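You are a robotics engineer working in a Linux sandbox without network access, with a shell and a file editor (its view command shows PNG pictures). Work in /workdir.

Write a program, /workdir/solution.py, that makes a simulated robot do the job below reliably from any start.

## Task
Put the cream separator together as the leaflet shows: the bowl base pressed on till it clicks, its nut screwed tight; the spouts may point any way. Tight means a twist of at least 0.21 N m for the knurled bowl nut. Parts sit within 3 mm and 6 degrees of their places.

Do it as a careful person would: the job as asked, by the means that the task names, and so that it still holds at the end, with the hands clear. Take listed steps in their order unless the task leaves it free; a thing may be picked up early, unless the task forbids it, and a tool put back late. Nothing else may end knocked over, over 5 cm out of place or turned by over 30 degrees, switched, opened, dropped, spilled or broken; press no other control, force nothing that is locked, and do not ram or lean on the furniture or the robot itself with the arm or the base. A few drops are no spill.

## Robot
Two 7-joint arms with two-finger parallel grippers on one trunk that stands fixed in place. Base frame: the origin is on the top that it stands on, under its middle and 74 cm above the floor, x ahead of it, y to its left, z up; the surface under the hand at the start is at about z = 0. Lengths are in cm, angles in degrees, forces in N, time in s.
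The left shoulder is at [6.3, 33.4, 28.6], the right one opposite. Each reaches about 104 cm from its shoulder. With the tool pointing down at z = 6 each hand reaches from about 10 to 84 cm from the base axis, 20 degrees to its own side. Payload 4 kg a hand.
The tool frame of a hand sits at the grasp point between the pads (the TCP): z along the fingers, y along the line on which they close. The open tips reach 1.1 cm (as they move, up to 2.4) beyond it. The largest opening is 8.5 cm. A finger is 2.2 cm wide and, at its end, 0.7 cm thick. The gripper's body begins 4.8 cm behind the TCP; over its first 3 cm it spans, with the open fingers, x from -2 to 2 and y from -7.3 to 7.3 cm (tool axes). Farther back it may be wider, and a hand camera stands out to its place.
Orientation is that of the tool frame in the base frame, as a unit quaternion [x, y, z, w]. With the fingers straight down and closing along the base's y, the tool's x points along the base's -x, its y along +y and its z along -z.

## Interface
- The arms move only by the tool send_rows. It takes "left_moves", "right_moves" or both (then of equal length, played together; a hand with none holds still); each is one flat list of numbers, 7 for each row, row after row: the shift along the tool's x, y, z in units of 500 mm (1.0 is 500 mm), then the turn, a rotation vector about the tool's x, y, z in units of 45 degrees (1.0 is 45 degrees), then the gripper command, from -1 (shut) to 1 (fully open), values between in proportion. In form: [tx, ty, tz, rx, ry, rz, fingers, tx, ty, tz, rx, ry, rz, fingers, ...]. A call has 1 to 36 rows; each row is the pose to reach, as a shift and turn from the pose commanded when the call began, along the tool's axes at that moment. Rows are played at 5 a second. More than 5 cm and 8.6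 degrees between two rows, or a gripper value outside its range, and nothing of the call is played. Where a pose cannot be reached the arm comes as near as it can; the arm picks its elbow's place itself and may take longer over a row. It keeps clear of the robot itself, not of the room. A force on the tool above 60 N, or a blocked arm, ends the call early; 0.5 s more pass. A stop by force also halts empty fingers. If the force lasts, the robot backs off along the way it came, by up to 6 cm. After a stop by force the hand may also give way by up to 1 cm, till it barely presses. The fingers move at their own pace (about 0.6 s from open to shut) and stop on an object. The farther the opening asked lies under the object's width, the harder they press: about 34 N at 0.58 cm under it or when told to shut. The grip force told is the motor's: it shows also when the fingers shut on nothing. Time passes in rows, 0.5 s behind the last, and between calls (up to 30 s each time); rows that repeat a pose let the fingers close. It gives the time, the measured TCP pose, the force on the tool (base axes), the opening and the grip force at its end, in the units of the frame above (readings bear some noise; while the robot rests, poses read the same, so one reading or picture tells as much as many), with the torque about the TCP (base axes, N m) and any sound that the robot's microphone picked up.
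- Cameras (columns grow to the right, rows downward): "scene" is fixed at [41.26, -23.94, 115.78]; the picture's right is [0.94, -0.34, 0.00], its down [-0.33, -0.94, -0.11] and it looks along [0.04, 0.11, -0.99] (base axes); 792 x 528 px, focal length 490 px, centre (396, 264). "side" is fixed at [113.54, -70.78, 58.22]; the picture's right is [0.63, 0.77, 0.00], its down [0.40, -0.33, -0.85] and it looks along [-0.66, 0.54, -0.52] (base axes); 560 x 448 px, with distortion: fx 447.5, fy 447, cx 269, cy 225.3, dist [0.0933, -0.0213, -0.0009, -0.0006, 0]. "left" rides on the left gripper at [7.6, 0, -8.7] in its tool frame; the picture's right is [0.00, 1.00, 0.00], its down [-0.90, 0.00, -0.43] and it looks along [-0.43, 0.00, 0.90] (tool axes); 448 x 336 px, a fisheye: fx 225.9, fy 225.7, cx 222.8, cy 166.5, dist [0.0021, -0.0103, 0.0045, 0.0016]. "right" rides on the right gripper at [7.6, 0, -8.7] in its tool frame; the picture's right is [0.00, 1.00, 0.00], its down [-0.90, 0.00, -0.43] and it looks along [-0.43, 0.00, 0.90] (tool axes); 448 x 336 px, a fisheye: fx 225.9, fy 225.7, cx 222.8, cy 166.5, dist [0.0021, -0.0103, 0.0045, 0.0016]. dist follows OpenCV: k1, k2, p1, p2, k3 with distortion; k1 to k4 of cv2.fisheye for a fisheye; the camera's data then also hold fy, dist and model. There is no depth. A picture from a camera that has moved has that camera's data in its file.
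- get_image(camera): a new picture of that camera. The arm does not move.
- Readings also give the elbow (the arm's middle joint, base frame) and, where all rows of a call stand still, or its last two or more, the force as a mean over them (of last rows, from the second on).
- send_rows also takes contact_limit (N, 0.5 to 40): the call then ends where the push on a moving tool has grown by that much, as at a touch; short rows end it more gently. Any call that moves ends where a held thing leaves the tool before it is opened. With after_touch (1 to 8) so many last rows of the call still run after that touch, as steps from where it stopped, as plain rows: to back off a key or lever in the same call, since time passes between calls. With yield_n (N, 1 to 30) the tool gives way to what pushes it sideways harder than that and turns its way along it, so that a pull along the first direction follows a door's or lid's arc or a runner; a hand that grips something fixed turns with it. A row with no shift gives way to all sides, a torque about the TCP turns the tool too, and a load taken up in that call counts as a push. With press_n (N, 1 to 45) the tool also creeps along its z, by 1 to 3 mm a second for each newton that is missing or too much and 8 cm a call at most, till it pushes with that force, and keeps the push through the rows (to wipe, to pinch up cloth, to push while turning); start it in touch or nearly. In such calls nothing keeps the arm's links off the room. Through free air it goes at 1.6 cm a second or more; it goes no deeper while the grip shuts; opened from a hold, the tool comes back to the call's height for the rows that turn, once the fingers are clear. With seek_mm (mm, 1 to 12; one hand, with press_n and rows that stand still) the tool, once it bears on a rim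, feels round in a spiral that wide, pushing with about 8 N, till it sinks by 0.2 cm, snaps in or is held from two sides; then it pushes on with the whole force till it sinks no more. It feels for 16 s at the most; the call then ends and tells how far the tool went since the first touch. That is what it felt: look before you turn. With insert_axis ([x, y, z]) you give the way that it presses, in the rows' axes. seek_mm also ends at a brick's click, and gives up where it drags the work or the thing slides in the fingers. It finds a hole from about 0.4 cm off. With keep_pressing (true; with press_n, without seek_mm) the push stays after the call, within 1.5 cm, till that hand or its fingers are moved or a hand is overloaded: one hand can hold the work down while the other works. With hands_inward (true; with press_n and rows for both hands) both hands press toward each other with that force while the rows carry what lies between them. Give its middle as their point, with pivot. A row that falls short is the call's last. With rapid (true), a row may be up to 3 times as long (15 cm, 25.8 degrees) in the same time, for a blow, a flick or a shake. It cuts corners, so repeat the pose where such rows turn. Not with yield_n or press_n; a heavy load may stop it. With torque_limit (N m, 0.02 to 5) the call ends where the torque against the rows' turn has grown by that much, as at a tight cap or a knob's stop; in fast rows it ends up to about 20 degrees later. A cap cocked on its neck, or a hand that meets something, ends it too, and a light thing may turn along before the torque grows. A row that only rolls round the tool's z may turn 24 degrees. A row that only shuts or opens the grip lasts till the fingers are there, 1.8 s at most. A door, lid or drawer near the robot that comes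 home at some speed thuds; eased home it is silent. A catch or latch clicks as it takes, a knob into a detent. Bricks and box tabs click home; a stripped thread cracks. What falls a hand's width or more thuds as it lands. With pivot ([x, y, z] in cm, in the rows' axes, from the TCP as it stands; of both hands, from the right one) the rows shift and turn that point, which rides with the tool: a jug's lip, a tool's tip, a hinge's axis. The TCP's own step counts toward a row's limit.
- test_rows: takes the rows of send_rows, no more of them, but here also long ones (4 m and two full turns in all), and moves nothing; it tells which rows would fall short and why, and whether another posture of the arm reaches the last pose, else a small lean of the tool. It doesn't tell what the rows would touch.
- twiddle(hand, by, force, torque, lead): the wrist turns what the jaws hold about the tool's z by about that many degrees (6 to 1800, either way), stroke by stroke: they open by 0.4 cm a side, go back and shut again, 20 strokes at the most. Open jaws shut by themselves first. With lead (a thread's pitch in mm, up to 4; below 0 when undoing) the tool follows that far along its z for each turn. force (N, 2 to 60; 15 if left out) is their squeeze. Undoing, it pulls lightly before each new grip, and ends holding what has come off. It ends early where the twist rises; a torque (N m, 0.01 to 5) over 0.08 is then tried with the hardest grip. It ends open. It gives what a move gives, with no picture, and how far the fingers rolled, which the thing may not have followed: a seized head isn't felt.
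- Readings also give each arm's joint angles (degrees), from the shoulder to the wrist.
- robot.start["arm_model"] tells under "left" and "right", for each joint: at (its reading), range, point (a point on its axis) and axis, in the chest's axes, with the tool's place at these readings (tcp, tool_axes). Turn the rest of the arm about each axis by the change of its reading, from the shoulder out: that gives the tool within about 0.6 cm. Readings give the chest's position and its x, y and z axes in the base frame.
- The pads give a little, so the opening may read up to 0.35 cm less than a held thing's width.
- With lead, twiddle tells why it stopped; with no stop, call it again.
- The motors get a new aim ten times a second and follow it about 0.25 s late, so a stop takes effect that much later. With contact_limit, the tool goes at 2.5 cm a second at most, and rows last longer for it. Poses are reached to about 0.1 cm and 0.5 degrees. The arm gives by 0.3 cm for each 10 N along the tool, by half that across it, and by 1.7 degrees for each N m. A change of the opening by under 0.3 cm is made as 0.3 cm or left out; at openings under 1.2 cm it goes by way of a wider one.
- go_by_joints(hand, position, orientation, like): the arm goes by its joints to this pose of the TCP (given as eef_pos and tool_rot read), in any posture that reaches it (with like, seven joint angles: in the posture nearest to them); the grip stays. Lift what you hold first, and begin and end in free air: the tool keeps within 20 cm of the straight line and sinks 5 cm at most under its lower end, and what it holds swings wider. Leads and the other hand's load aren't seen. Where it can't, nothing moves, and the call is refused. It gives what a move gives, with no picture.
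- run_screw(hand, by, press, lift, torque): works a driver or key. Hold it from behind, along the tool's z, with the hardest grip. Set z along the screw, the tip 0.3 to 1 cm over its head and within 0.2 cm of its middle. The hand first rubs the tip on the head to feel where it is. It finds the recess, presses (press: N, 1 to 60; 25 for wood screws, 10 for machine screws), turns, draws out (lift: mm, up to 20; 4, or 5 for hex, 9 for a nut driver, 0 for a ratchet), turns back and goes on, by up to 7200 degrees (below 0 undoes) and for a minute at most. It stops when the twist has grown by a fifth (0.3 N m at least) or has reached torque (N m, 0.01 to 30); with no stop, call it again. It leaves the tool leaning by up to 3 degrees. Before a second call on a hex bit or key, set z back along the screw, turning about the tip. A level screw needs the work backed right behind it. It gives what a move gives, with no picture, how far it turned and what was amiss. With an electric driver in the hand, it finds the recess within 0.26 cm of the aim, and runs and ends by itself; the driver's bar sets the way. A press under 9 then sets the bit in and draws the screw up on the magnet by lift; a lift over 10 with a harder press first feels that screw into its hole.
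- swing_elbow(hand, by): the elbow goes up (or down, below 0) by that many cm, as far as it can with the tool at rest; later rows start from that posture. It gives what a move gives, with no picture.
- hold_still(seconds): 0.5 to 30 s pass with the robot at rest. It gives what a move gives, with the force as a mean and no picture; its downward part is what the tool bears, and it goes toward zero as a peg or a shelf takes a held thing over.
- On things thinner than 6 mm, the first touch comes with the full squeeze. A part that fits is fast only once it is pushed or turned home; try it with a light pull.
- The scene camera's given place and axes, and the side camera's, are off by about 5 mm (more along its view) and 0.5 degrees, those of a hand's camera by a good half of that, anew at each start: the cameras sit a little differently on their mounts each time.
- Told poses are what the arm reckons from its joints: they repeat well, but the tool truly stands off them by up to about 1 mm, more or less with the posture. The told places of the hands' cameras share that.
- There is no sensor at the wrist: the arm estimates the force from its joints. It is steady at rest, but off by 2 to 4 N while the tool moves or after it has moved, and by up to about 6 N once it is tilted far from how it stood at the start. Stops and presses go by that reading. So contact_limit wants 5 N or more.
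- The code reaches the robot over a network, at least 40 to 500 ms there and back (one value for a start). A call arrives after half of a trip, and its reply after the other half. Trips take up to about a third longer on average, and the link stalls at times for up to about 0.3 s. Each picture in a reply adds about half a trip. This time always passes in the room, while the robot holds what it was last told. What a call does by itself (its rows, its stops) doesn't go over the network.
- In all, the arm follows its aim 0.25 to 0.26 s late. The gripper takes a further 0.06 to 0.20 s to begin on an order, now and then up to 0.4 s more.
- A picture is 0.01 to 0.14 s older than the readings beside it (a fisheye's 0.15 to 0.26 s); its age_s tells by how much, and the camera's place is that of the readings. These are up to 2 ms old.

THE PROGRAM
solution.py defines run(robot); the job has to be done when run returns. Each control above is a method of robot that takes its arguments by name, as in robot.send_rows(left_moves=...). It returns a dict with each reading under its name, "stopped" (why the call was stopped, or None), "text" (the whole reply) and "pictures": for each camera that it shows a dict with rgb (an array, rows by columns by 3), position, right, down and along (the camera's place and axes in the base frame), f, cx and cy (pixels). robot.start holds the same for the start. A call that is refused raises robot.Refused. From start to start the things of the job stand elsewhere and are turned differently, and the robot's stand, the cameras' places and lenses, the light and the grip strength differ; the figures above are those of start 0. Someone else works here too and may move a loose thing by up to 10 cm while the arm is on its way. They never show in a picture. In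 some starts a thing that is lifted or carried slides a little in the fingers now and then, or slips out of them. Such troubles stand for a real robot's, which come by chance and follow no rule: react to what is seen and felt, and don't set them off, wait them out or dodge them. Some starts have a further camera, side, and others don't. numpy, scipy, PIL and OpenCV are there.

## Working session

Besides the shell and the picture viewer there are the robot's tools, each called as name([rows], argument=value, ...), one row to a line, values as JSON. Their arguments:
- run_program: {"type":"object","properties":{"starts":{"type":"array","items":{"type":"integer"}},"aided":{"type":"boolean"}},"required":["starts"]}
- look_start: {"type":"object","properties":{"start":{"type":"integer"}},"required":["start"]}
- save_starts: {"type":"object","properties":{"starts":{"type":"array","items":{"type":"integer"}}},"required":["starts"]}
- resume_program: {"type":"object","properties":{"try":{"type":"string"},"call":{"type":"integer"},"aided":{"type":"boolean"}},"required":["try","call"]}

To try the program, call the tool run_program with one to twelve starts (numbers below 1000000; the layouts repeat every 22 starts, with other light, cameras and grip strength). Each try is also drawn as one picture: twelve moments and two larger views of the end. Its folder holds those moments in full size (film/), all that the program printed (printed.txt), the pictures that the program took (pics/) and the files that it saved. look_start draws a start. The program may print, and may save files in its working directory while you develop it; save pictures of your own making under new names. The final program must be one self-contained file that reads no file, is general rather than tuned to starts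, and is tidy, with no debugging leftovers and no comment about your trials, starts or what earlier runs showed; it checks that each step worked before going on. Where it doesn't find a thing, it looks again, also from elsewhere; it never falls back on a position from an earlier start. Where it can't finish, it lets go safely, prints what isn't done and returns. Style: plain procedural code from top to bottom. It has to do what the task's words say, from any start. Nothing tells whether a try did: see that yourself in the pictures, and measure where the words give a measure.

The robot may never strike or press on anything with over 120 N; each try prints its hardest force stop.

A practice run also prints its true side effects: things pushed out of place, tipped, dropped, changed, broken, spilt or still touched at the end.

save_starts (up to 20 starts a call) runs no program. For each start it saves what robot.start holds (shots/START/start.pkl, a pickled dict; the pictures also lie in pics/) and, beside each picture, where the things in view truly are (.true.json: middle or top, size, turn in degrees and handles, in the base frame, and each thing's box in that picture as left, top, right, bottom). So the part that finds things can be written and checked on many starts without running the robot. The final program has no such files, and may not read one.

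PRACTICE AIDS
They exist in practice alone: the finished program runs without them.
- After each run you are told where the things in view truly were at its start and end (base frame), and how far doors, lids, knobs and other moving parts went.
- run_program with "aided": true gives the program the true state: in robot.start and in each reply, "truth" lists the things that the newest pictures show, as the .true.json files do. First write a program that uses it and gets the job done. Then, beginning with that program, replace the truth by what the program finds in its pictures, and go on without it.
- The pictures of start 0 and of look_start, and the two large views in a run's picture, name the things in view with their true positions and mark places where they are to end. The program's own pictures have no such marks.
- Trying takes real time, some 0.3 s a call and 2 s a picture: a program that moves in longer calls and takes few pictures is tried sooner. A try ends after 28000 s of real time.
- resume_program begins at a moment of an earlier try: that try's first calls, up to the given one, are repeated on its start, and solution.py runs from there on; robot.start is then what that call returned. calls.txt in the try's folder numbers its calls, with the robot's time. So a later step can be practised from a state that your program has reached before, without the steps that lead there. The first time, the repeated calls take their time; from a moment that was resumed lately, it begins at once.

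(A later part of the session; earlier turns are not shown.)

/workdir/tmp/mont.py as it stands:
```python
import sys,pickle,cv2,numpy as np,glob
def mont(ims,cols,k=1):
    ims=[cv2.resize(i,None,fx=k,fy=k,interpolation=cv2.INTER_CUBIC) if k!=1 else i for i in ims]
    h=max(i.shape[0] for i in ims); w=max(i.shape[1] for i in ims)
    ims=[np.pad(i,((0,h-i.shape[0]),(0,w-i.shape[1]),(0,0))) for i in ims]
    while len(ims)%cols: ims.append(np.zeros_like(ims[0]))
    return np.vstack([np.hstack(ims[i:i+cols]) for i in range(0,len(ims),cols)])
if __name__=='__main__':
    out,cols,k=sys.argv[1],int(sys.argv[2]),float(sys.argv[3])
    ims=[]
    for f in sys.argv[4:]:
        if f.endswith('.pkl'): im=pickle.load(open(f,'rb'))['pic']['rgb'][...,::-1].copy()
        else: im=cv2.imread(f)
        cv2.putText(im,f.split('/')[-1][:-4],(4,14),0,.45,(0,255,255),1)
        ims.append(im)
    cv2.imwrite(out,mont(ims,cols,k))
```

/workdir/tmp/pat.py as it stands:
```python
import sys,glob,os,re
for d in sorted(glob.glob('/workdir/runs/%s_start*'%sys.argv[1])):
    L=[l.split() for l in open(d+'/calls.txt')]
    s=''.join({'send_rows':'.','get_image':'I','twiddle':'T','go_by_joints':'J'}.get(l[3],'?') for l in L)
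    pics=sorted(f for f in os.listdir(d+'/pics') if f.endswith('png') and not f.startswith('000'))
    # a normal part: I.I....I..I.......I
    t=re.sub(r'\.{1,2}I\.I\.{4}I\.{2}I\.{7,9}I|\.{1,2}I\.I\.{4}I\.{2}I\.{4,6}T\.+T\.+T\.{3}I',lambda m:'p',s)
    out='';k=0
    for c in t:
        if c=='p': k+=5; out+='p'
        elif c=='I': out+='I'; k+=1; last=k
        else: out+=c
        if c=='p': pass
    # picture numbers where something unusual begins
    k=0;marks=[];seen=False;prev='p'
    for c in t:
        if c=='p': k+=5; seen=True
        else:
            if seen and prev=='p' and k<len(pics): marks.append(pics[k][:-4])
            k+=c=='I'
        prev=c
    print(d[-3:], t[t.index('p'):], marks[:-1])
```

run_program(starts=[190,191,192,193,194,195,196,197,198,199])

```text
start 190: the program ran to its end; ended at 857 s after 434 calls; force stops 0; side effects: none; picture: runs/039_start190/film.png
truly, at the start (base frame, cm): bowl distributor middle [36.1, -53.0, 3.0], turned 75.0 degrees; bowl disc middle [54.3, -67.7, 3.5], turned 90.0 degrees; bowl disc middle [54.3, -60.2, 3.5], turned 90.0 degrees; bowl disc middle [54.3, -52.7, 3.5], turned 90.0 degrees; bowl disc middle [54.3, -45.2, 3.5], turned 90.0 degrees; bowl disc middle [46.7, -67.7, 3.5], turned 90.0 degrees; bowl disc middle [46.7, -60.2, 3.5], turned 90.0 degrees; bowl disc middle [46.7, -52.7, 3.5], turned 90.0 degrees; necked disc middle [29.9, -62.6, 1.7], turned 64.0 degrees; bowl hood middle [31.7, -72.6, 3.9], turned 113.0 degrees; skim milk spout middle [52.4, -18.7, 3.7], turned -97.0 degrees; cream spout middle [46.1, 7.2, 2.4], turned -82.0 degrees; float chamber middle [36.5, -14.2, 1.7], turned 85.0 degrees; milk float middle [52.8, -33.6, 1.2], turned 72.0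 degrees; milk tank middle [25.4, 5.7, 3.6], turned 118.0 degrees; tap plug middle [46.7, -45.2, 5.1], turned 90.0 degrees
truly, at the end (base frame, cm): bowl distributor middle [41.0, -30.0, 10.7], turned 113.0 degrees; bowl disc middle [41.0, -30.0, 11.8], turned 132.0 degrees; bowl disc middle [41.0, -30.0, 10.8], turned 154.0 degrees; bowl disc middle [41.0, -30.0, 9.8], turned 141.0 degrees; bowl disc middle [41.0, -30.0, 8.8], turned 50.0 degrees; bowl disc middle [41.0, -30.0, 11.3], turned 137.0 degrees; bowl disc middle [41.0, -30.0, 10.3], turned 141.0 degrees; bowl disc middle [41.0, -30.0, 9.3], turned 139.0 degrees; necked disc middle [41.0, -30.0, 13.0], turned 114.0 degrees; bowl hood middle [41.0, -30.1, 11.6], turned 175.0 degrees; skim milk spout middle [39.0, -32.3, 9.3], turned -132.0 degrees; cream spout middle [39.3, -32.5, 14.8], turned -125.0 degrees; float chamber middle [41.1, -30.0, 18.3], turned 43.0 degrees; milk float middle [41.0, -30.0, 18.7], turned 78.0 degrees; milk tank middle [41.0, -30.1, 23.0], turned 60.0 degrees; tap plug middle [41.0, -30.0, 24.1], turned 111.0 degrees
The separator is put together.

start 191: the program ran to its end; ended at 951 s after 435 calls; force stops 0; side effects: none; picture: runs/039_start191/film.png
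truly, at the start (base frame, cm): bowl distributor middle [34.8, 5.6, 3.0], turned 107.0 degrees; bowl disc middle [54.3, -7.8, 3.5], turned 90.0 degrees; bowl disc middle [54.3, -0.3, 3.5], turned 90.0 degrees; bowl disc middle [54.3, 7.2, 3.5], turned 90.0 degrees; bowl disc middle [54.3, 14.7, 3.5], turned 90.0 degrees; bowl disc middle [46.7, -7.8, 3.5], turned 90.0 degrees; bowl disc middle [46.7, -0.3, 3.5], turned 90.0 degrees; bowl disc middle [46.7, 7.2, 3.5], turned 90.0 degrees; necked disc middle [33.4, -3.4, 1.7], turned 75.0 degrees; bowl hood middle [32.1, -13.2, 3.9], turned 86.0 degrees; skim milk spout middle [52.1, 41.8, 3.7], turned -93.0 degrees; cream spout middle [54.1, 63.4, 2.4], turned -74.0 degrees; float chamber middle [30.1, 40.2, 1.7], turned 59.0 degrees; milk float middle [55.3, 23.1, 1.2], turned 92.0 degrees; milk tank middle [34.1, 69.4, 3.6], turned 102.0 degrees; tap plug middle [46.7, 14.7, 5.1], turned 90.0 degrees
truly, at the end (base frame, cm): bowl distributor middle [41.0, 30.0, 10.7], turned 144.0 degrees; bowl disc middle [41.0, 30.0, 11.8], turned 129.0 degrees; bowl disc middle [41.0, 30.0, 10.8], turned 129.0 degrees; bowl disc middle [41.0, 30.0, 9.8], turned 132.0 degrees; bowl disc middle [41.0, 30.0, 8.8], turned 125.0 degrees; bowl disc middle [41.0, 30.0, 11.3], turned 129.0 degrees; bowl disc middle [41.0, 30.0, 10.3], turned 128.0 degrees; bowl disc middle [41.0, 30.0, 9.3], turned 130.0 degrees; necked disc middle [41.0, 30.0, 13.0], turned 123.0 degrees; bowl hood middle [41.0, 30.0, 11.6], turned 141.0 degrees; skim milk spout middle [39.3, 27.4, 9.3], turned -124.0 degrees; cream spout middle [39.2, 27.5, 14.8], turned -128.0 degrees; float chamber middle [41.1, 30.0, 18.3], turned 51.0 degrees; milk float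 middle [41.0, 29.9, 18.7], turned 99.0 degrees; milk tank middle [41.0, 30.0, 23.0], turned 48.0 degrees; tap plug middle [41.0, 29.9, 24.1], turned 108.0 degrees
The separator is put together.

start 192: the program ran to its end; ended at 969 s after 434 calls; force stops 0; side effects: none; picture: runs/039_start192/film.png
truly, at the start (base frame, cm): bowl distributor middle [36.3, -50.2, 3.0], turned 97.0 degrees; bowl disc middle [54.3, -67.8, 3.5], turned 90.0 degrees; bowl disc middle [54.3, -60.3, 3.5], turned 90.0 degrees; bowl disc middle [54.3, -52.8, 3.5], turned 90.0 degrees; bowl disc middle [54.3, -45.3, 3.5], turned 90.0 degrees; bowl disc middle [46.7, -67.8, 3.5], turned 90.0 degrees; bowl disc middle [46.7, -60.3, 3.5], turned 90.0 degrees; bowl disc middle [46.7, -52.8, 3.5], turned 90.0 degrees; necked disc middle [31.5, -64.2, 1.7], turned 78.0 degrees; bowl hood middle [37.1, -73.9, 3.9], turned 101.0 degrees; skim milk spout middle [52.4, -17.3, 3.7], turned -94.0 degrees; cream spout middle [44.5, 8.8, 2.4], turned -75.0 degrees; float chamber middle [23.8, -18.1, 1.7], turned 92.0 degrees; milk float middle [55.5, -35.4, 1.2], turned 95.0 degrees; milk tank middle [26.1, 5.5, 3.6], turned 97.0 degrees; tap plug middle [46.7, -45.3, 5.1], turned 90.0 degrees
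truly, at the end (base frame, cm): bowl distributor middle [41.0, -30.0, 10.7], turned 132.0 degrees; bowl disc middle [41.1, -30.0, 11.8], turned 134.0 degrees; bowl disc middle [41.1, -30.0, 10.8], turned 141.0 degrees; bowl disc middle [41.0, -30.0, 9.8], turned 142.0 degrees; bowl disc middle [41.0, -30.0, 8.8], turned 142.0 degrees; bowl disc middle [41.1, -30.0, 11.3], turned 140.0 degrees; bowl disc middle [41.1, -30.0, 10.3], turned 137.0 degrees; bowl disc middle [41.0, -30.0, 9.3], turned 141.0 degrees; necked disc middle [41.1, -30.0, 13.0], turned 134.0 degrees; bowl hood middle [41.1, -30.0, 11.6], turned 159.0 degrees; skim milk spout middle [39.0, -32.3, 9.3], turned -131.0 degrees; cream spout middle [39.0, -32.4, 14.8], turned -130.0 degrees; float chamber middle [41.0, -30.0, 18.3], turned 27.0 degrees; milk float middle [41.0, -30.0, 18.7], turned 104.0 degrees; milk tank middle [40.9, -30.0, 23.0], turned 40.0 degrees; tap plug middle [40.9, -30.0, 24.1], turned 111.0 degrees
The separator is put together.

start 193: the program ran to its end; ended at 886 s after 435 calls; force stops 0; side effects: none; picture: runs/039_start193/film.png
truly, at the start (base frame, cm): bowl distributor middle [30.8, -55.8, 3.0], turned 96.0 degrees; bowl disc middle [54.3, -67.8, 3.5], turned 90.0 degrees; bowl disc middle [54.3, -60.3, 3.5], turned 90.0 degrees; bowl disc middle [54.3, -52.8, 3.5], turned 90.0 degrees; bowl disc middle [54.3, -45.3, 3.5], turned 90.0 degrees; bowl disc middle [46.7, -67.8, 3.5], turned 90.0 degrees; bowl disc middle [46.7, -60.3, 3.5], turned 90.0 degrees; bowl disc middle [46.7, -52.8, 3.5], turned 90.0 degrees; necked disc middle [30.0, -64.8, 1.7], turned 80.0 degrees; bowl hood middle [31.5, -74.8, 3.9], turned 67.0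 degrees; skim milk spout middle [53.0, -17.7, 3.7], turned -95.0 degrees; cream spout middle [49.1, 8.5, 2.4], turned -73.0 degrees; float chamber middle [24.5, -17.8, 1.7], turned 119.0 degrees; milk float middle [50.3, -37.5, 1.2], turned 91.0 degrees; milk tank middle [25.0, 6.3, 3.6], turned 59.0 degrees; tap plug middle [46.7, -45.3, 5.1], turned 90.0 degrees
truly, at the end (base frame, cm): bowl distributor middle [41.0, -30.0, 10.7], turned 146.0 degrees; bowl disc middle [41.1, -30.0, 11.8], turned 135.0 degrees; bowl disc middle [41.1, -30.0, 10.8], turned 154.0 degrees; bowl disc middle [41.1, -30.0, 9.8], turned 142.0 degrees; bowl disc middle [41.1, -30.0, 8.8], turned 142.0 degrees; bowl disc middle [41.1, -30.0, 11.3], turned 139.0 degrees; bowl disc middle [41.1, -30.0, 10.3], turned 136.0 degrees; bowl disc middle [41.1, -30.0, 9.3], turned 142.0 degrees; necked disc middle [41.1, -30.1, 13.0], turned 140.0 degrees; bowl hood middle [41.0, -30.1, 11.6], turned 131.0 degrees; skim milk spout middle [39.0, -32.3, 9.3], turned -130.0 degrees; cream spout middle [39.3, -32.6, 14.8], turned -125.0 degrees; float chamber middle [41.1, -30.1, 18.3], turned 69.0 degrees; milk float middle [41.1, -30.1, 18.7], turned 162.0 degrees; milk tank middle [41.1, -30.1, 23.0], turned 0.0 degrees; tap plug middle [41.0, -30.1, 24.1], turned 111.0 degrees
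The separator is put together.

start 194: the program ran to its end; ended at 1006 s after 433 calls; force stops 0; side effects: none; picture: runs/039_start194/film.png
truly, at the start (base frame, cm): bowl distributor middle [28.5, -54.7, 3.0], turned 86.0 degrees; bowl disc middle [54.3, -67.8, 3.5], turned 90.0 degrees; bowl disc middle [54.3, -60.3, 3.5], turned 90.0 degrees; bowl disc middle [54.3, -52.8, 3.5], turned 90.0 degrees; bowl disc middle [54.3, -45.3, 3.5], turned 90.0 degrees; bowl disc middle [46.7, -67.8, 3.5], turned 90.0 degrees; bowl disc middle [46.7, -60.3, 3.5], turned 90.0 degrees; bowl disc middle [46.7, -52.8, 3.5], turned 90.0 degrees; necked disc middle [38.3, -64.1, 1.7], turned 86.0 degrees; bowl hood middle [32.3, -76.0, 3.9], turned 72.0 degrees; skim milk spout middle [54.9, -17.8, 3.7], turned -100.0 degrees; cream spout middle [50.2, 7.2, 2.4], turned -98.0 degrees; float chamber middle [25.4, -17.0, 1.7], turned 68.0 degrees; milk float middle [52.2, -35.9, 1.2], turned 108.0 degrees; milk tank middle [30.9, 6.3, 3.6], turned 97.0 degrees; tap plug middle [46.7, -45.3, 5.1], turned 90.0 degrees
truly, at the end (base frame, cm): bowl distributor middle [41.0, -30.0, 10.7], turned 136.0 degrees; bowl disc middle [41.0, -30.0, 11.8], turned 41.0 degrees; bowl disc middle [41.0, -30.0, 10.8], turned 140.0 degrees; bowl disc middle [41.0, -30.0, 9.8], turned 143.0 degrees; bowl disc middle [41.0, -30.0, 8.8], turned 138.0 degrees; bowl disc middle [41.0, -30.0, 11.3], turned 141.0 degrees; bowl disc middle [41.0, -30.0, 10.3], turned 138.0 degrees; bowl disc middle [41.0, -30.0, 9.3], turned 141.0 degrees; necked disc middle [41.0, -29.9, 13.0], turned 134.0 degrees; bowl hood middle [41.0, -30.0, 11.6], turned 136.0 degrees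; skim milk spout middle [39.3, -32.5, 9.3], turned -124.0 degrees; cream spout middle [38.8, -32.1, 14.8], turned -138.0 degrees; float chamber middle [41.1, -30.0, 18.3], turned 18.0 degrees; milk float middle [41.0, -30.0, 18.7], turned 117.0 degrees; milk tank middle [41.0, -30.1, 23.0], turned 44.0 degrees; tap plug middle [41.0, -30.1, 24.1], turned 112.0 degrees
The separator is put together.

start 195: the program ran to its end; ended at 918 s after 442 calls; force stops 0; side effects: none; picture: runs/039_start195/film.png
truly, at the start (base frame, cm): bowl distributor middle [51.2, -33.9, 3.0], turned 126.0 degrees; bowl disc middle [79.2, -30.7, 3.5], turned 135.0 degrees; bowl disc middle [73.9, -25.4, 3.5], turned 135.0 degrees; bowl disc middle [68.6, -20.1, 3.5], turned 135.0 degrees; bowl disc middle [63.3, -14.8, 3.5], turned 135.0 degrees; bowl disc middle [73.9, -36.1, 3.5], turned 135.0 degrees; bowl disc middle [68.6, -30.8, 3.5], turned 135.0 degrees; bowl disc middle [63.3, -25.5, 3.5], turned 135.0 degrees; necked disc middle [55.0, -42.7, 1.7], turned 129.0 degrees; bowl hood middle [69.2, -46.9, 3.9], turned 136.0 degrees; skim milk spout middle [44.3, 2.9, 3.7], turned -58.0 degrees; cream spout middle [27.7, 19.7, 2.4], turned -43.0 degrees; float chamber middle [25.9, -3.8, 1.7], turned 107.0 degrees; milk float middle [54.2, -8.5, 1.2], turned 141.0 degrees; milk tank middle [13.4, 9.4, 3.6], turned 141.0 degrees; tap plug middle [58.0, -20.2, 5.1], turned 135.0 degrees
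truly, at the end (base frame, cm): bowl distributor middle [43.1, -13.4, 10.7], turned 155.0 degrees; bowl disc middle [43.2, -13.4, 11.8], turned 166.0 degrees; bowl disc middle [43.2, -13.4, 10.8], turned 169.0 degrees; bowl disc middle [43.2, -13.4, 9.8], turned 162.0 degrees; bowl disc middle [43.2, -13.4, 8.8], turned 74.0 degrees; bowl disc middle [43.2, -13.4, 11.3], turned 163.0 degrees; bowl disc middle [43.2, -13.4, 10.3], turned 166.0 degrees; bowl disc middle [43.2, -13.4, 9.3], turned 168.0 degrees; necked disc middle [43.2, -13.4, 13.0], turned 171.0 degrees; bowl hood middle [43.1, -13.4, 11.6], turned 177.0 degrees; skim milk spout middle [43.3, -16.5, 9.3], turned -87.0 degrees; cream spout middle [42.6, -16.5, 14.8], turned -100.0 degrees; float chamber middle [43.1, -13.5, 18.3], turned 95.0 degrees; milk float middle [43.1, -13.5, 18.7], turned 142.0 degrees; milk tank middle [43.2, -13.4, 23.0], turned 162.0 degrees; tap plug middle [43.2, -13.4, 24.1], turned 149.0 degrees
The separator is put together.

start 196: the program ran to its end; ended at 911 s after 457 calls; force stops 0; side effects: none; picture: runs/039_start196/film.png
truly, at the start (base frame, cm): bowl distributor middle [35.8, -52.7, 3.0], turned 109.0 degrees; bowl disc middle [54.3, -67.7, 3.5], turned 90.0 degrees; bowl disc middle [54.3, -60.2, 3.5], turned 90.0 degrees; bowl disc middle [54.3, -52.7, 3.5], turned 90.0 degrees; bowl disc middle [54.3, -45.2, 3.5], turned 90.0 degrees; bowl disc middle [46.7, -67.7, 3.5], turned 90.0 degrees; bowl disc middle [46.7, -60.2, 3.5], turned 90.0 degrees; bowl disc middle [46.7, -52.7, 3.5], turned 90.0 degrees; necked disc middle [26.5, -54.5, 1.7], turned 100.0 degrees; bowl hood middle [30.3, -73.4, 3.9], turned 81.0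 degrees; skim milk spout middle [54.3, -18.8, 3.7], turned -97.0 degrees; cream spout middle [51.1, 7.4, 2.4], turned -52.0 degrees; float chamber middle [28.1, -15.7, 1.7], turned 107.0 degrees; milk float middle [51.6, -33.8, 1.2], turned 91.0 degrees; milk tank middle [28.7, 6.3, 3.6], turned 90.0 degrees; tap plug middle [46.7, -45.2, 5.1], turned 90.0 degrees
truly, at the end (base frame, cm): bowl distributor middle [41.0, -30.0, 10.7], turned 148.0 degrees; bowl disc middle [41.0, -30.0, 11.8], turned 140.0 degrees; bowl disc middle [41.0, -30.0, 10.8], turned 156.0 degrees; bowl disc middle [41.0, -30.0, 9.8], turned 145.0 degrees; bowl disc middle [41.0, -30.0, 8.8], turned 51.0 degrees; bowl disc middle [41.0, -30.0, 11.3], turned 144.0 degrees; bowl disc middle [41.0, -30.0, 10.3], turned 48.0 degrees; bowl disc middle [41.0, -30.0, 9.3], turned 140.0 degrees; necked disc middle [41.0, -30.0, 13.0], turned 152.0 degrees; bowl hood middle [40.9, -30.0, 11.6], turned 145.0 degrees; skim milk spout middle [39.3, -32.5, 9.3], turned -125.0 degrees; cream spout middle [39.4, -32.7, 14.8], turned -122.0 degrees; float chamber middle [41.0, -30.1, 18.3], turned 58.0 degrees; milk float middle [41.0, -30.1, 18.7], turned 97.0 degrees; milk tank middle [41.0, -30.0, 23.0], turned 28.0 degrees; tap plug middle [40.9, -30.0, 24.1], turned 112.0 degrees
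The separator is put together.

start 197: the program ran to its end; ended at 1056 s after 434 calls; force stops 0; side effects: none; picture: runs/039_start197/film.png
truly, at the start (base frame, cm): bowl distributor middle [35.2, 17.1, 3.0], turned 60.0 degrees; bowl disc middle [54.3, -7.8, 3.5], turned 90.0 degrees; bowl disc middle [54.3, -0.3, 3.5], turned 90.0 degrees; bowl disc middle [54.3, 7.2, 3.5], turned 90.0 degrees; bowl disc middle [54.3, 14.7, 3.5], turned 90.0 degrees; bowl disc middle [46.7, -7.8, 3.5], turned 90.0 degrees; bowl disc middle [46.7, -0.3, 3.5], turned 90.0 degrees; bowl disc middle [46.7, 7.2, 3.5], turned 90.0 degrees; necked disc middle [34.0, -2.7, 1.7], turned 98.0 degrees; bowl hood middle [31.4, -12.9, 3.9], turned 92.0 degrees; skim milk spout middle [53.2, 41.2, 3.7], turned -99.0 degrees; cream spout middle [53.4, 65.5, 2.4], turned -75.0 degrees; float chamber middle [34.4, 45.8, 1.7], turned 113.0 degrees; milk float middle [51.7, 25.1, 1.2], turned 66.0 degrees; milk tank middle [28.3, 65.5, 3.6], turned 67.0 degrees; tap plug middle [46.7, 14.7, 5.1], turned 90.0 degrees
truly, at the end (base frame, cm): bowl distributor middle [41.0, 30.0, 10.7], turned 83.0 degrees; bowl disc middle [41.0, 30.0, 11.8], turned 126.0 degrees; bowl disc middle [41.0, 30.0, 10.8], turned 126.0 degrees; bowl disc middle [41.0, 30.0, 9.8], turned 129.0 degrees; bowl disc middle [41.0, 30.0, 8.8], turned 128.0 degrees; bowl disc middle [41.0, 30.0, 11.3], turned 126.0 degrees; bowl disc middle [41.0, 30.0, 10.3], turned 126.0 degrees; bowl disc middle [41.0, 30.0, 9.3], turned 123.0 degrees; necked disc middle [41.0, 30.0, 13.0], turned 140.0 degrees; bowl hood middle [41.0, 30.0, 11.6], turned 146.0 degrees; skim milk spout middle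 [39.0, 27.5, 9.3], turned -129.0 degrees; cream spout middle [39.1, 27.5, 14.8], turned -128.0 degrees; float chamber middle [41.0, 30.0, 18.3], turned 68.0 degrees; milk float middle [41.0, 30.0, 18.7], turned 71.0 degrees; milk tank middle [41.0, 30.0, 23.0], turned 8.0 degrees; tap plug middle [41.0, 30.0, 24.1], turned 108.0 degrees
The separator is put together.

start 198: the program ran to its end; ended at 1042 s after 444 calls; force stops 0; side effects: none; picture: runs/039_start198/film.png
truly, at the start (base frame, cm): bowl distributor middle [55.3, -34.8, 3.0], turned 139.0 degrees; bowl disc middle [79.2, -30.7, 3.5], turned 135.0 degrees; bowl disc middle [73.9, -25.4, 3.5], turned 135.0 degrees; bowl disc middle [68.6, -20.1, 3.5], turned 135.0 degrees; bowl disc middle [63.3, -14.8, 3.5], turned 135.0 degrees; bowl disc middle [73.9, -36.1, 3.5], turned 135.0 degrees; bowl disc middle [68.6, -30.8, 3.5], turned 135.0 degrees; bowl disc middle [63.3, -25.5, 3.5], turned 135.0 degrees; necked disc middle [61.1, -40.5, 1.7], turned 148.0 degrees; bowl hood middle [72.5, -48.3, 3.9], turned 142.0 degrees; skim milk spout middle [44.8, 4.3, 3.7], turned -51.0 degrees; cream spout middle [26.9, 21.4, 2.4], turned -48.0 degrees; float chamber middle [25.1, -5.0, 1.7], turned 129.0 degrees; milk float middle [55.6, -10.7, 1.2], turned 139.0 degrees; milk tank middle [13.6, 9.5, 3.6], turned 146.0 degrees; tap plug middle [58.0, -20.2, 5.1], turned 135.0 degrees
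truly, at the end (base frame, cm): bowl distributor middle [43.2, -13.4, 10.7], turned 170.0 degrees; bowl disc middle [43.2, -13.5, 11.8], turned 164.0 degrees; bowl disc middle [43.2, -13.5, 10.8], turned 168.0 degrees; bowl disc middle [43.2, -13.5, 9.8], turned 162.0 degrees; bowl disc middle [43.2, -13.5, 8.8], turned 167.0 degrees; bowl disc middle [43.2, -13.5, 11.3], turned 164.0 degrees; bowl disc middle [43.2, -13.5, 10.3], turned 167.0 degrees; bowl disc middle [43.2, -13.5, 9.3], turned 167.0 degrees; necked disc middle [43.3, -13.5, 13.0], turned -177.0 degrees; bowl hood middle [43.2, -13.4, 11.6], turned -177.0 degrees; skim milk spout middle [43.8, -16.4, 9.3], turned -78.0 degrees; cream spout middle [42.3, -16.3, 14.8], turned -107.0 degrees; float chamber middle [43.2, -13.4, 18.3], turned 116.0 degrees; milk float middle [43.2, -13.4, 18.7], turned 142.0 degrees; milk tank middle [43.1, -13.4, 23.0], turned 166.0 degrees; tap plug middle [43.1, -13.4, 24.1], turned 149.0 degrees
The separator is put together.

start 199: the program ran to its end; ended at 1133 s after 444 calls; force stops 0; side effects: none; picture: runs/039_start199/film.png
truly, at the start (base frame, cm): bowl distributor middle [38.4, -14.0, 3.0], turned 84.0 degrees; bowl disc middle [54.3, -27.8, 3.5], turned 90.0 degrees; bowl disc middle [54.3, -20.3, 3.5], turned 90.0 degrees; bowl disc middle [54.3, -12.8, 3.5], turned 90.0 degrees; bowl disc middle [54.3, -5.3, 3.5], turned 90.0 degrees; bowl disc middle [46.7, -27.8, 3.5], turned 90.0 degrees; bowl disc middle [46.7, -20.3, 3.5], turned 90.0 degrees; bowl disc middle [46.7, -12.8, 3.5], turned 90.0 degrees; necked disc middle [34.8, -25.3, 1.7], turned 69.0 degrees; bowl hood middle [28.7, -35.3, 3.9], turned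 114.0 degrees; skim milk spout middle [54.9, 18.4, 3.7], turned -103.0 degrees; cream spout middle [51.5, 47.0, 2.4], turned -94.0 degrees; float chamber middle [34.4, 26.7, 1.7], turned 60.0 degrees; milk float middle [51.2, 4.0, 1.2], turned 90.0 degrees; milk tank middle [29.2, 46.1, 3.6], turned 95.0 degrees; tap plug middle [46.7, -5.3, 5.1], turned 90.0 degrees
truly, at the end (base frame, cm): bowl distributor middle [41.0, 10.0, 10.7], turned 107.0 degrees; bowl disc middle [41.0, 9.9, 11.8], turned 101.0 degrees; bowl disc middle [41.0, 10.0, 10.8], turned 98.0 degrees; bowl disc middle [41.0, 10.0, 9.8], turned 115.0 degrees; bowl disc middle [41.0, 10.0, 8.8], turned 107.0 degrees; bowl disc middle [41.0, 10.0, 11.3], turned 100.0 degrees; bowl disc middle [41.0, 10.0, 10.3], turned 99.0 degrees; bowl disc middle [41.0, 10.0, 9.3], turned 100.0 degrees; necked disc middle [41.0, 9.9, 13.0], turned 103.0 degrees; bowl hood middle [41.0, 9.9, 11.6], turned 168.0 degrees; skim milk spout middle [39.4, 7.4, 9.3], turned -123.0 degrees; cream spout middle [38.5, 8.3, 14.8], turned -147.0 degrees; float chamber middle [41.1, 10.0, 18.3], turned 40.0 degrees; milk float middle [41.0, 10.0, 18.7], turned 90.0 degrees; milk tank middle [41.0, 10.0, 23.0], turned 33.0 degrees; tap plug middle [41.0, 10.1, 24.1], turned 100.0 degrees
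The separator is put together.
```

```bash
cd /workdir && python3 tmp/pat.py 039; ls runs/039_start196; cat runs/039_start196/printed.txt; grep -i "twiddle\|click" runs/039_start196/calls.txt | cut -c1-260 | head -20; cmp solution.py old/final_v3.py && echo same
```

```text
190 pppppppppppppppppp.I.I.I. []
191 pppppppppppppppppp.I.I.I. []
192 pppppppppppppppppp.I.I.I. []
193 ppppppppppppppppp.I.I.I. []
194 pppppppppppppppppp.I.I.I. []
195 ppppppppppppppppp.I.I.Ip.I.I.I. ['452_left']
196 pppppppppppp.I.I....I...I.I.I.I.I.Ipppppp.I.I.I. ['343_right']
197 ppppppppppp.I.I....I..I...T..T..T...Ipppppp.I.I.I. ['320_left']
198 pppppppppppppppp.I.I.Ip.I.I.I. ['457_left']
199 ppppppppppppppppp.I.I.Ip.I.I.I. ['462_left']
calls.txt
film
film.png
pics
printed.txt
solution.py
The separator is put together.
293 564.1 s twiddle
295 635.0 s twiddle
298 672.9 s twiddle
same
```

View /workdir/runs/039_start196/film.png

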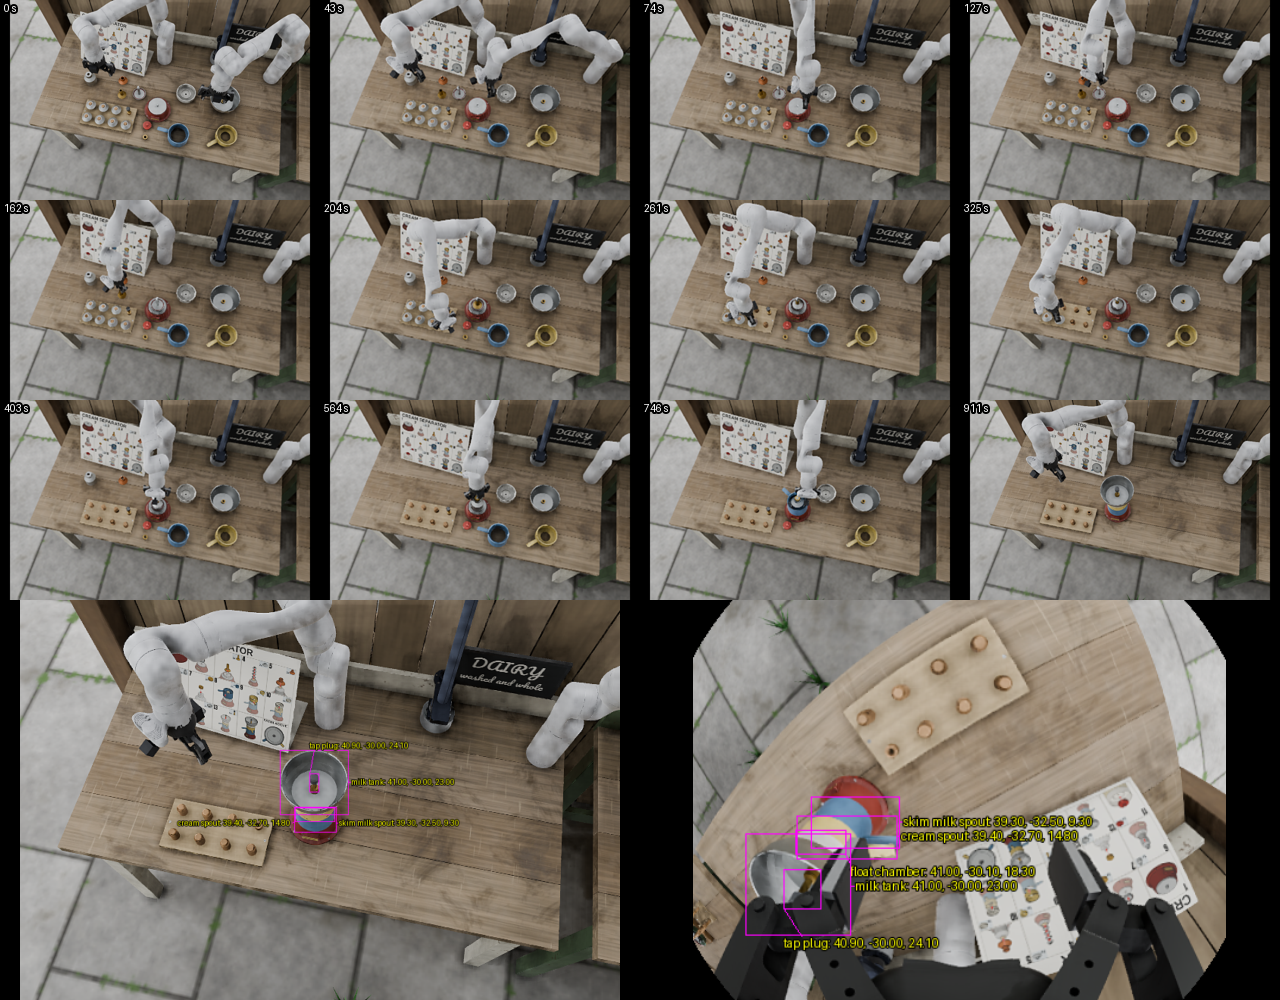

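```bash
cd /workdir && cat tmp/pat.py; for s in 196 197; do echo "== $s"; sed -n 255,305p runs/039_start$s/calls.txt | awk '{printf "%s:%s:%s ", $1,$2,$4} END {print ""}'; ls runs/039_start$s/pics | grep png | tr '\n' ' '; echo; done; for s in 195 198 199; do echo "== $s"; ls runs/039_start$s/pics | grep png | tail -22 | tr '\n' ' '; echo; done
```

```text
import sys,glob,os,re
for d in sorted(glob.glob('/workdir/runs/%s_start*'%sys.argv[1])):
    L=[l.split() for l in open(d+'/calls.txt')]
    s=''.join({'send_rows':'.','get_image':'I','twiddle':'T','go_by_joints':'J'}.get(l[3],'?') for l in L)
    pics=sorted(f for f in os.listdir(d+'/pics') if f.endswith('png') and not f.startswith('000'))
    # a normal part: I.I....I..I.......I
    t=re.sub(r'\.{1,2}I\.I\.{4}I\.{2}I\.{7,9}I|\.{1,2}I\.I\.{4}I\.{2}I\.{4,6}T\.+T\.+T\.{3}I',lambda m:'p',s)
    out='';k=0
    for c in t:
        if c=='p': k+=5; out+='p'
        elif c=='I': out+='I'; k+=1; last=k
        else: out+=c
        if c=='p': pass
    # picture numbers where something unusual begins
    k=0;marks=[];seen=False;prev='p'
    for c in t:
        if c=='p': k+=5; seen=True
        else:
            if seen and prev=='p' and k<len(pics): marks.append(pics[k][:-4])
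            k+=c=='I'
        prev=c
    print(d[-3:], t[t.index('p'):], marks[:-1])
== 196
255:451.5:send_rows 256:451.6:get_image 257:453.2:send_rows 258:453.3:get_image 259:454.2:send_rows 260:455.6:send_rows 261:457.8:send_rows 262:459.1:send_rows 263:459.3:get_image 264:460.8:send_rows 265:465.1:send_rows 266:465.2:get_image 267:467.0:send_rows 268:469.4:send_rows 269:471.8:send_rows 270:474.3:send_rows 271:476.8:send_rows 272:478.2:send_rows 273:479.6:send_rows 274:480.6:send_rows 275:481.6:send_rows 276:481.7:get_image 277:485.1:send_rows 278:485.1:get_image 279:486.7:send_rows 280:486.8:get_image 281:487.7:send_rows 282:488.5:send_rows 283:490.7:send_rows 284:492.1:send_rows 285:492.2:get_image 286:493.6:send_rows 287:496.5:send_rows 288:496.6:get_image 289:498.1:send_rows 290:498.9:send_rows 291:500.7:send_rows 292:502.1:send_rows 293:564.1:twiddle 294:568.7:send_rows 295:635.0:twiddle 296:639.5:send_rows 297:642.1:send_rows 298:672.9:twiddle 299:674.1:send_rows 300:675.1:send_rows 301:675.9:send_rows 302:676.0:get_image 303:682.6:send_rows 304:682.7:get_image 305:685.5:send_rows 
000_left.png 000_right.png 000_scene.png 000_side.png 006_scene.png 009_left.png 011_left.png 014_left.png 016_left.png 019_left.png 021_left.png 025_right.png 028_right.png 030_right.png 033_right.png 035_right.png 038_right.png 040_right.png 043_right.png 045_right.png 048_right.png 050_right.png 052_right.png 055_right.png 057_right.png 063_right.png 066_right.png 078_right.png 080_right.png 083_right.png 088_right.png 092_right.png 103_right.png 106_right.png 108_right.png 114_right.png 117_right.png 127_right.png 129_right.png 132_right.png 137_right.png 140_right.png 150_right.png 153_right.png 155_right.png 160_right.png 163_right.png 173_right.png 176_right.png 178_right.png 183_right.png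 187_right.png 196_right.png 199_right.png 201_right.png 206_right.png 209_right.png 219_right.png 221_right.png 223_right.png 229_right.png 232_right.png 242_right.png 244_right.png 246_right.png 251_right.png 255_right.png 264_right.png 266_right.png 268_right.png 274_right.png 277_right.png 287_right.png 290_right.png 292_right.png 297_right.png 300_right.png 311_right.png 313_right.png 315_right.png 320_right.png 323_right.png 341_right.png 343_right.png 345_right.png 350_right.png 354_right.png 356_right.png 358_right.png 360_right.png 362_right.png 365_right.png 367_right.png 369_right.png 374_right.png 377_right.png 388_right.png 390_right.png 392_right.png 397_right.png 400_right.png 409_right.png 411_right.png 414_right.png 419_right.png 422_right.png 431_right.png 433_right.png 435_right.png 440_right.png 443_right.png 452_right.png 454_right.png 456_right.png 461_right.png 464_right.png 472_right.png 474_right.png 477_right.png 482_right.png 485_right.png 494_right.png 496_right.png 498_right.png 500_right.png 
== 197
255:553.0:get_image 256:557.9:send_rows 257:558.4:get_image 258:560.8:send_rows 259:561.2:get_image 260:562.7:send_rows 261:564.4:send_rows 262:567.0:send_rows 263:568.7:send_rows 264:569.2:get_image 265:571.2:send_rows 266:575.9:send_rows 267:576.4:get_image 268:578.6:send_rows 269:581.4:send_rows 270:584.2:send_rows 271:587.1:send_rows 272:589.8:send_rows 273:591.7:send_rows 274:593.4:send_rows 275:594.8:send_rows 276:596.1:send_rows 277:596.6:get_image 278:600.5:send_rows 279:601.0:get_image 280:603.1:send_rows 281:603.5:get_image 282:604.9:send_rows 283:606.1:send_rows 284:608.6:send_rows 285:610.7:send_rows 286:611.2:get_image 287:613.2:send_rows 288:616.4:send_rows 289:616.8:get_image 290:618.9:send_rows 291:620.1:send_rows 292:622.0:send_rows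 293:687.1:twiddle 294:692.1:send_rows 295:695.1:send_rows 296:759.7:twiddle 297:764.7:send_rows 298:767.6:send_rows 299:798.3:twiddle 300:799.8:send_rows 301:801.1:send_rows 302:802.3:send_rows 303:802.7:get_image 304:807.5:send_rows 305:808.0:get_image 
000_left.png 000_right.png 000_scene.png 000_side.png 006_scene.png 009_left.png 011_left.png 014_left.png 017_left.png 019_left.png 022_left.png 027_right.png 030_right.png 032_right.png 035_right.png 038_right.png 040_right.png 043_right.png 045_right.png 048_right.png 052_left.png 054_left.png 056_left.png 059_left.png 061_left.png 067_left.png 071_left.png 083_left.png 085_left.png 088_left.png 093_left.png 097_left.png 109_left.png 111_left.png 113_left.png 119_left.png 123_left.png 133_left.png 135_left.png 137_left.png 143_left.png 146_left.png 156_left.png 159_left.png 161_left.png 166_left.png 170_left.png 179_left.png 182_left.png 184_left.png 189_left.png 193_left.png 202_left.png 205_left.png 207_left.png 212_left.png 215_left.png 225_left.png 227_left.png 230_left.png 235_left.png 238_left.png 248_left.png 250_left.png 252_left.png 258_left.png 261_left.png 270_left.png 273_left.png 275_left.png 280_left.png 283_left.png 294_left.png 296_left.png 298_left.png 304_left.png 307_left.png 317_left.png 320_left.png 322_left.png 327_left.png 330_left.png 347_left.png 349_left.png 351_left.png 356_left.png 359_left.png 370_left.png 372_left.png 374_left.png 379_left.png 382_left.png 392_left.png 394_left.png 396_left.png 401_left.png 404_left.png 412_left.png 414_left.png 416_left.png 422_left.png 425_left.png 433_left.png 435_left.png 437_left.png 442_left.png 446_left.png 454_left.png 456_left.png 458_left.png 463_left.png 466_left.png 476_left.png 478_left.png 480_left.png 482_left.png 
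== 195
407_right.png 409_right.png 411_right.png 416_right.png 420_right.png 428_right.png 431_left.png 433_left.png 438_left.png 441_left.png 450_left.png 452_left.png 454_left.png 456_left.png 459_right.png 461_right.png 466_right.png 469_right.png 479_right.png 481_right.png 483_right.png 485_right.png 
== 198
412_right.png 414_right.png 416_right.png 421_right.png 425_right.png 433_right.png 436_left.png 438_left.png 443_left.png 446_left.png 455_left.png 457_left.png 459_left.png 461_left.png 464_right.png 466_right.png 471_right.png 474_right.png 484_right.png 486_right.png 488_right.png 490_right.png 
== 199
418_left.png 421_left.png 423_left.png 428_left.png 431_left.png 439_left.png 441_left.png 443_left.png 448_left.png 452_left.png 460_left.png 462_left.png 464_left.png 466_left.png 468_left.png 470_left.png 475_left.png 478_left.png 488_left.png 490_left.png 492_left.png 494_left.png 
```

```bash
cd /workdir && sed -n '/^def fit(/,$p' solution.py | head -520
```

```text
(no output)
```

```bash
cd /workdir && P=runs/039_start196/pics; python3 tmp/mont.py tmp/m1.png 4 0.75 $P/320_right.png $P/323_right.png $P/341_right.png $P/343_right.png $P/345_right.png $P/350_right.png $P/354_right.png $P/356_right.png $P/358_right.png $P/360_right.png $P/365_right.png $P/367_right.png $P/369_right.png $P/374_right.png $P/377_right.png $P/388_right.png; P=runs/039_start195/pics; Q=runs/039_start198/pics; R=runs/039_start199/pics; python3 tmp/mont.py tmp/m2.png 4 0.75 $P/450_left.png $P/452_left.png $P/456_left.png $P/459_right.png $Q/455_left.png $Q/457_left.png $Q/461_left.png $Q/464_right.png $R/460_left.png $R/462_left.png $R/466_left.png $R/468_left.png; grep -n "^def " solution.py | tail -45
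```

```text
1218:def settled(job, kind, pose):
1229:def can_rest(job, thing, pose):
1242:def likeliest_pose(job, views, thing, area):
1280:def look_at(job, point, height):
1288:def find_again(job, thing):
1311:def hold_of(pose, part):
1316:def part_at(pose, hold):
1321:def stance_for(hold, foot, yaw):
1329:def backed(pose, by):
1333:def is_lying(axis):
1337:def grasp_stance(grip, part, yaw, lean, side):
1352:def opening_for(grip):
1356:def holding(job, hand):
1360:def gripped_as_meant(job, hand):
1365:def placing_reach(job, hand, hold, turn):
1371:def grasp_reach(job, hand, grasp):
1375:def room_for(grasp, opening, solids):
1384:def rate_grasp(job, thing, solids, hand, yaw, lean, side):
1407:def rate_end_grasp(job, thing, solids, hand, yaw, lean):
1417:def plan_grasp(job, thing):
1438:def stance_over(thing, plan, height):
1445:def line_up(job, thing):
1472:def let_go(job, hand):
1479:def pick_up(job, thing):
1512:def check_hold(job, hand, kind, hold):
1537:def slide_of(kind, grip):
1542:def way_out(job, hand, kind, hold):
1552:def carry(job, hand, thing, hold, target):
1571:def free_place(job, thing):
1584:def facing(axis, held, spin, way):
1590:def hand_over(job, giver, thing, hold):
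1633:def seat_of(job, kind):
1637:def plan_placing(job, hand, thing, hold):
1653:def push_down(job, hand, force, rows, **options):
1658:def set_down(job, hand, kind, hold, yaw):
1689:def press_home(job, hand):
1697:def twiddle(job, hand, by, torque):
1704:def tighten(job, hand, hold):
1726:def on_seat(job, kind, pose):
1732:def seated(job, views, kind):
1745:def put_back(job, hand, thing, hold):
1754:def put_on(job, thing, hold):
1783:def try_fitting(job, thing):
1804:def fit_part(job, kind):
1820:def run(robot):
```

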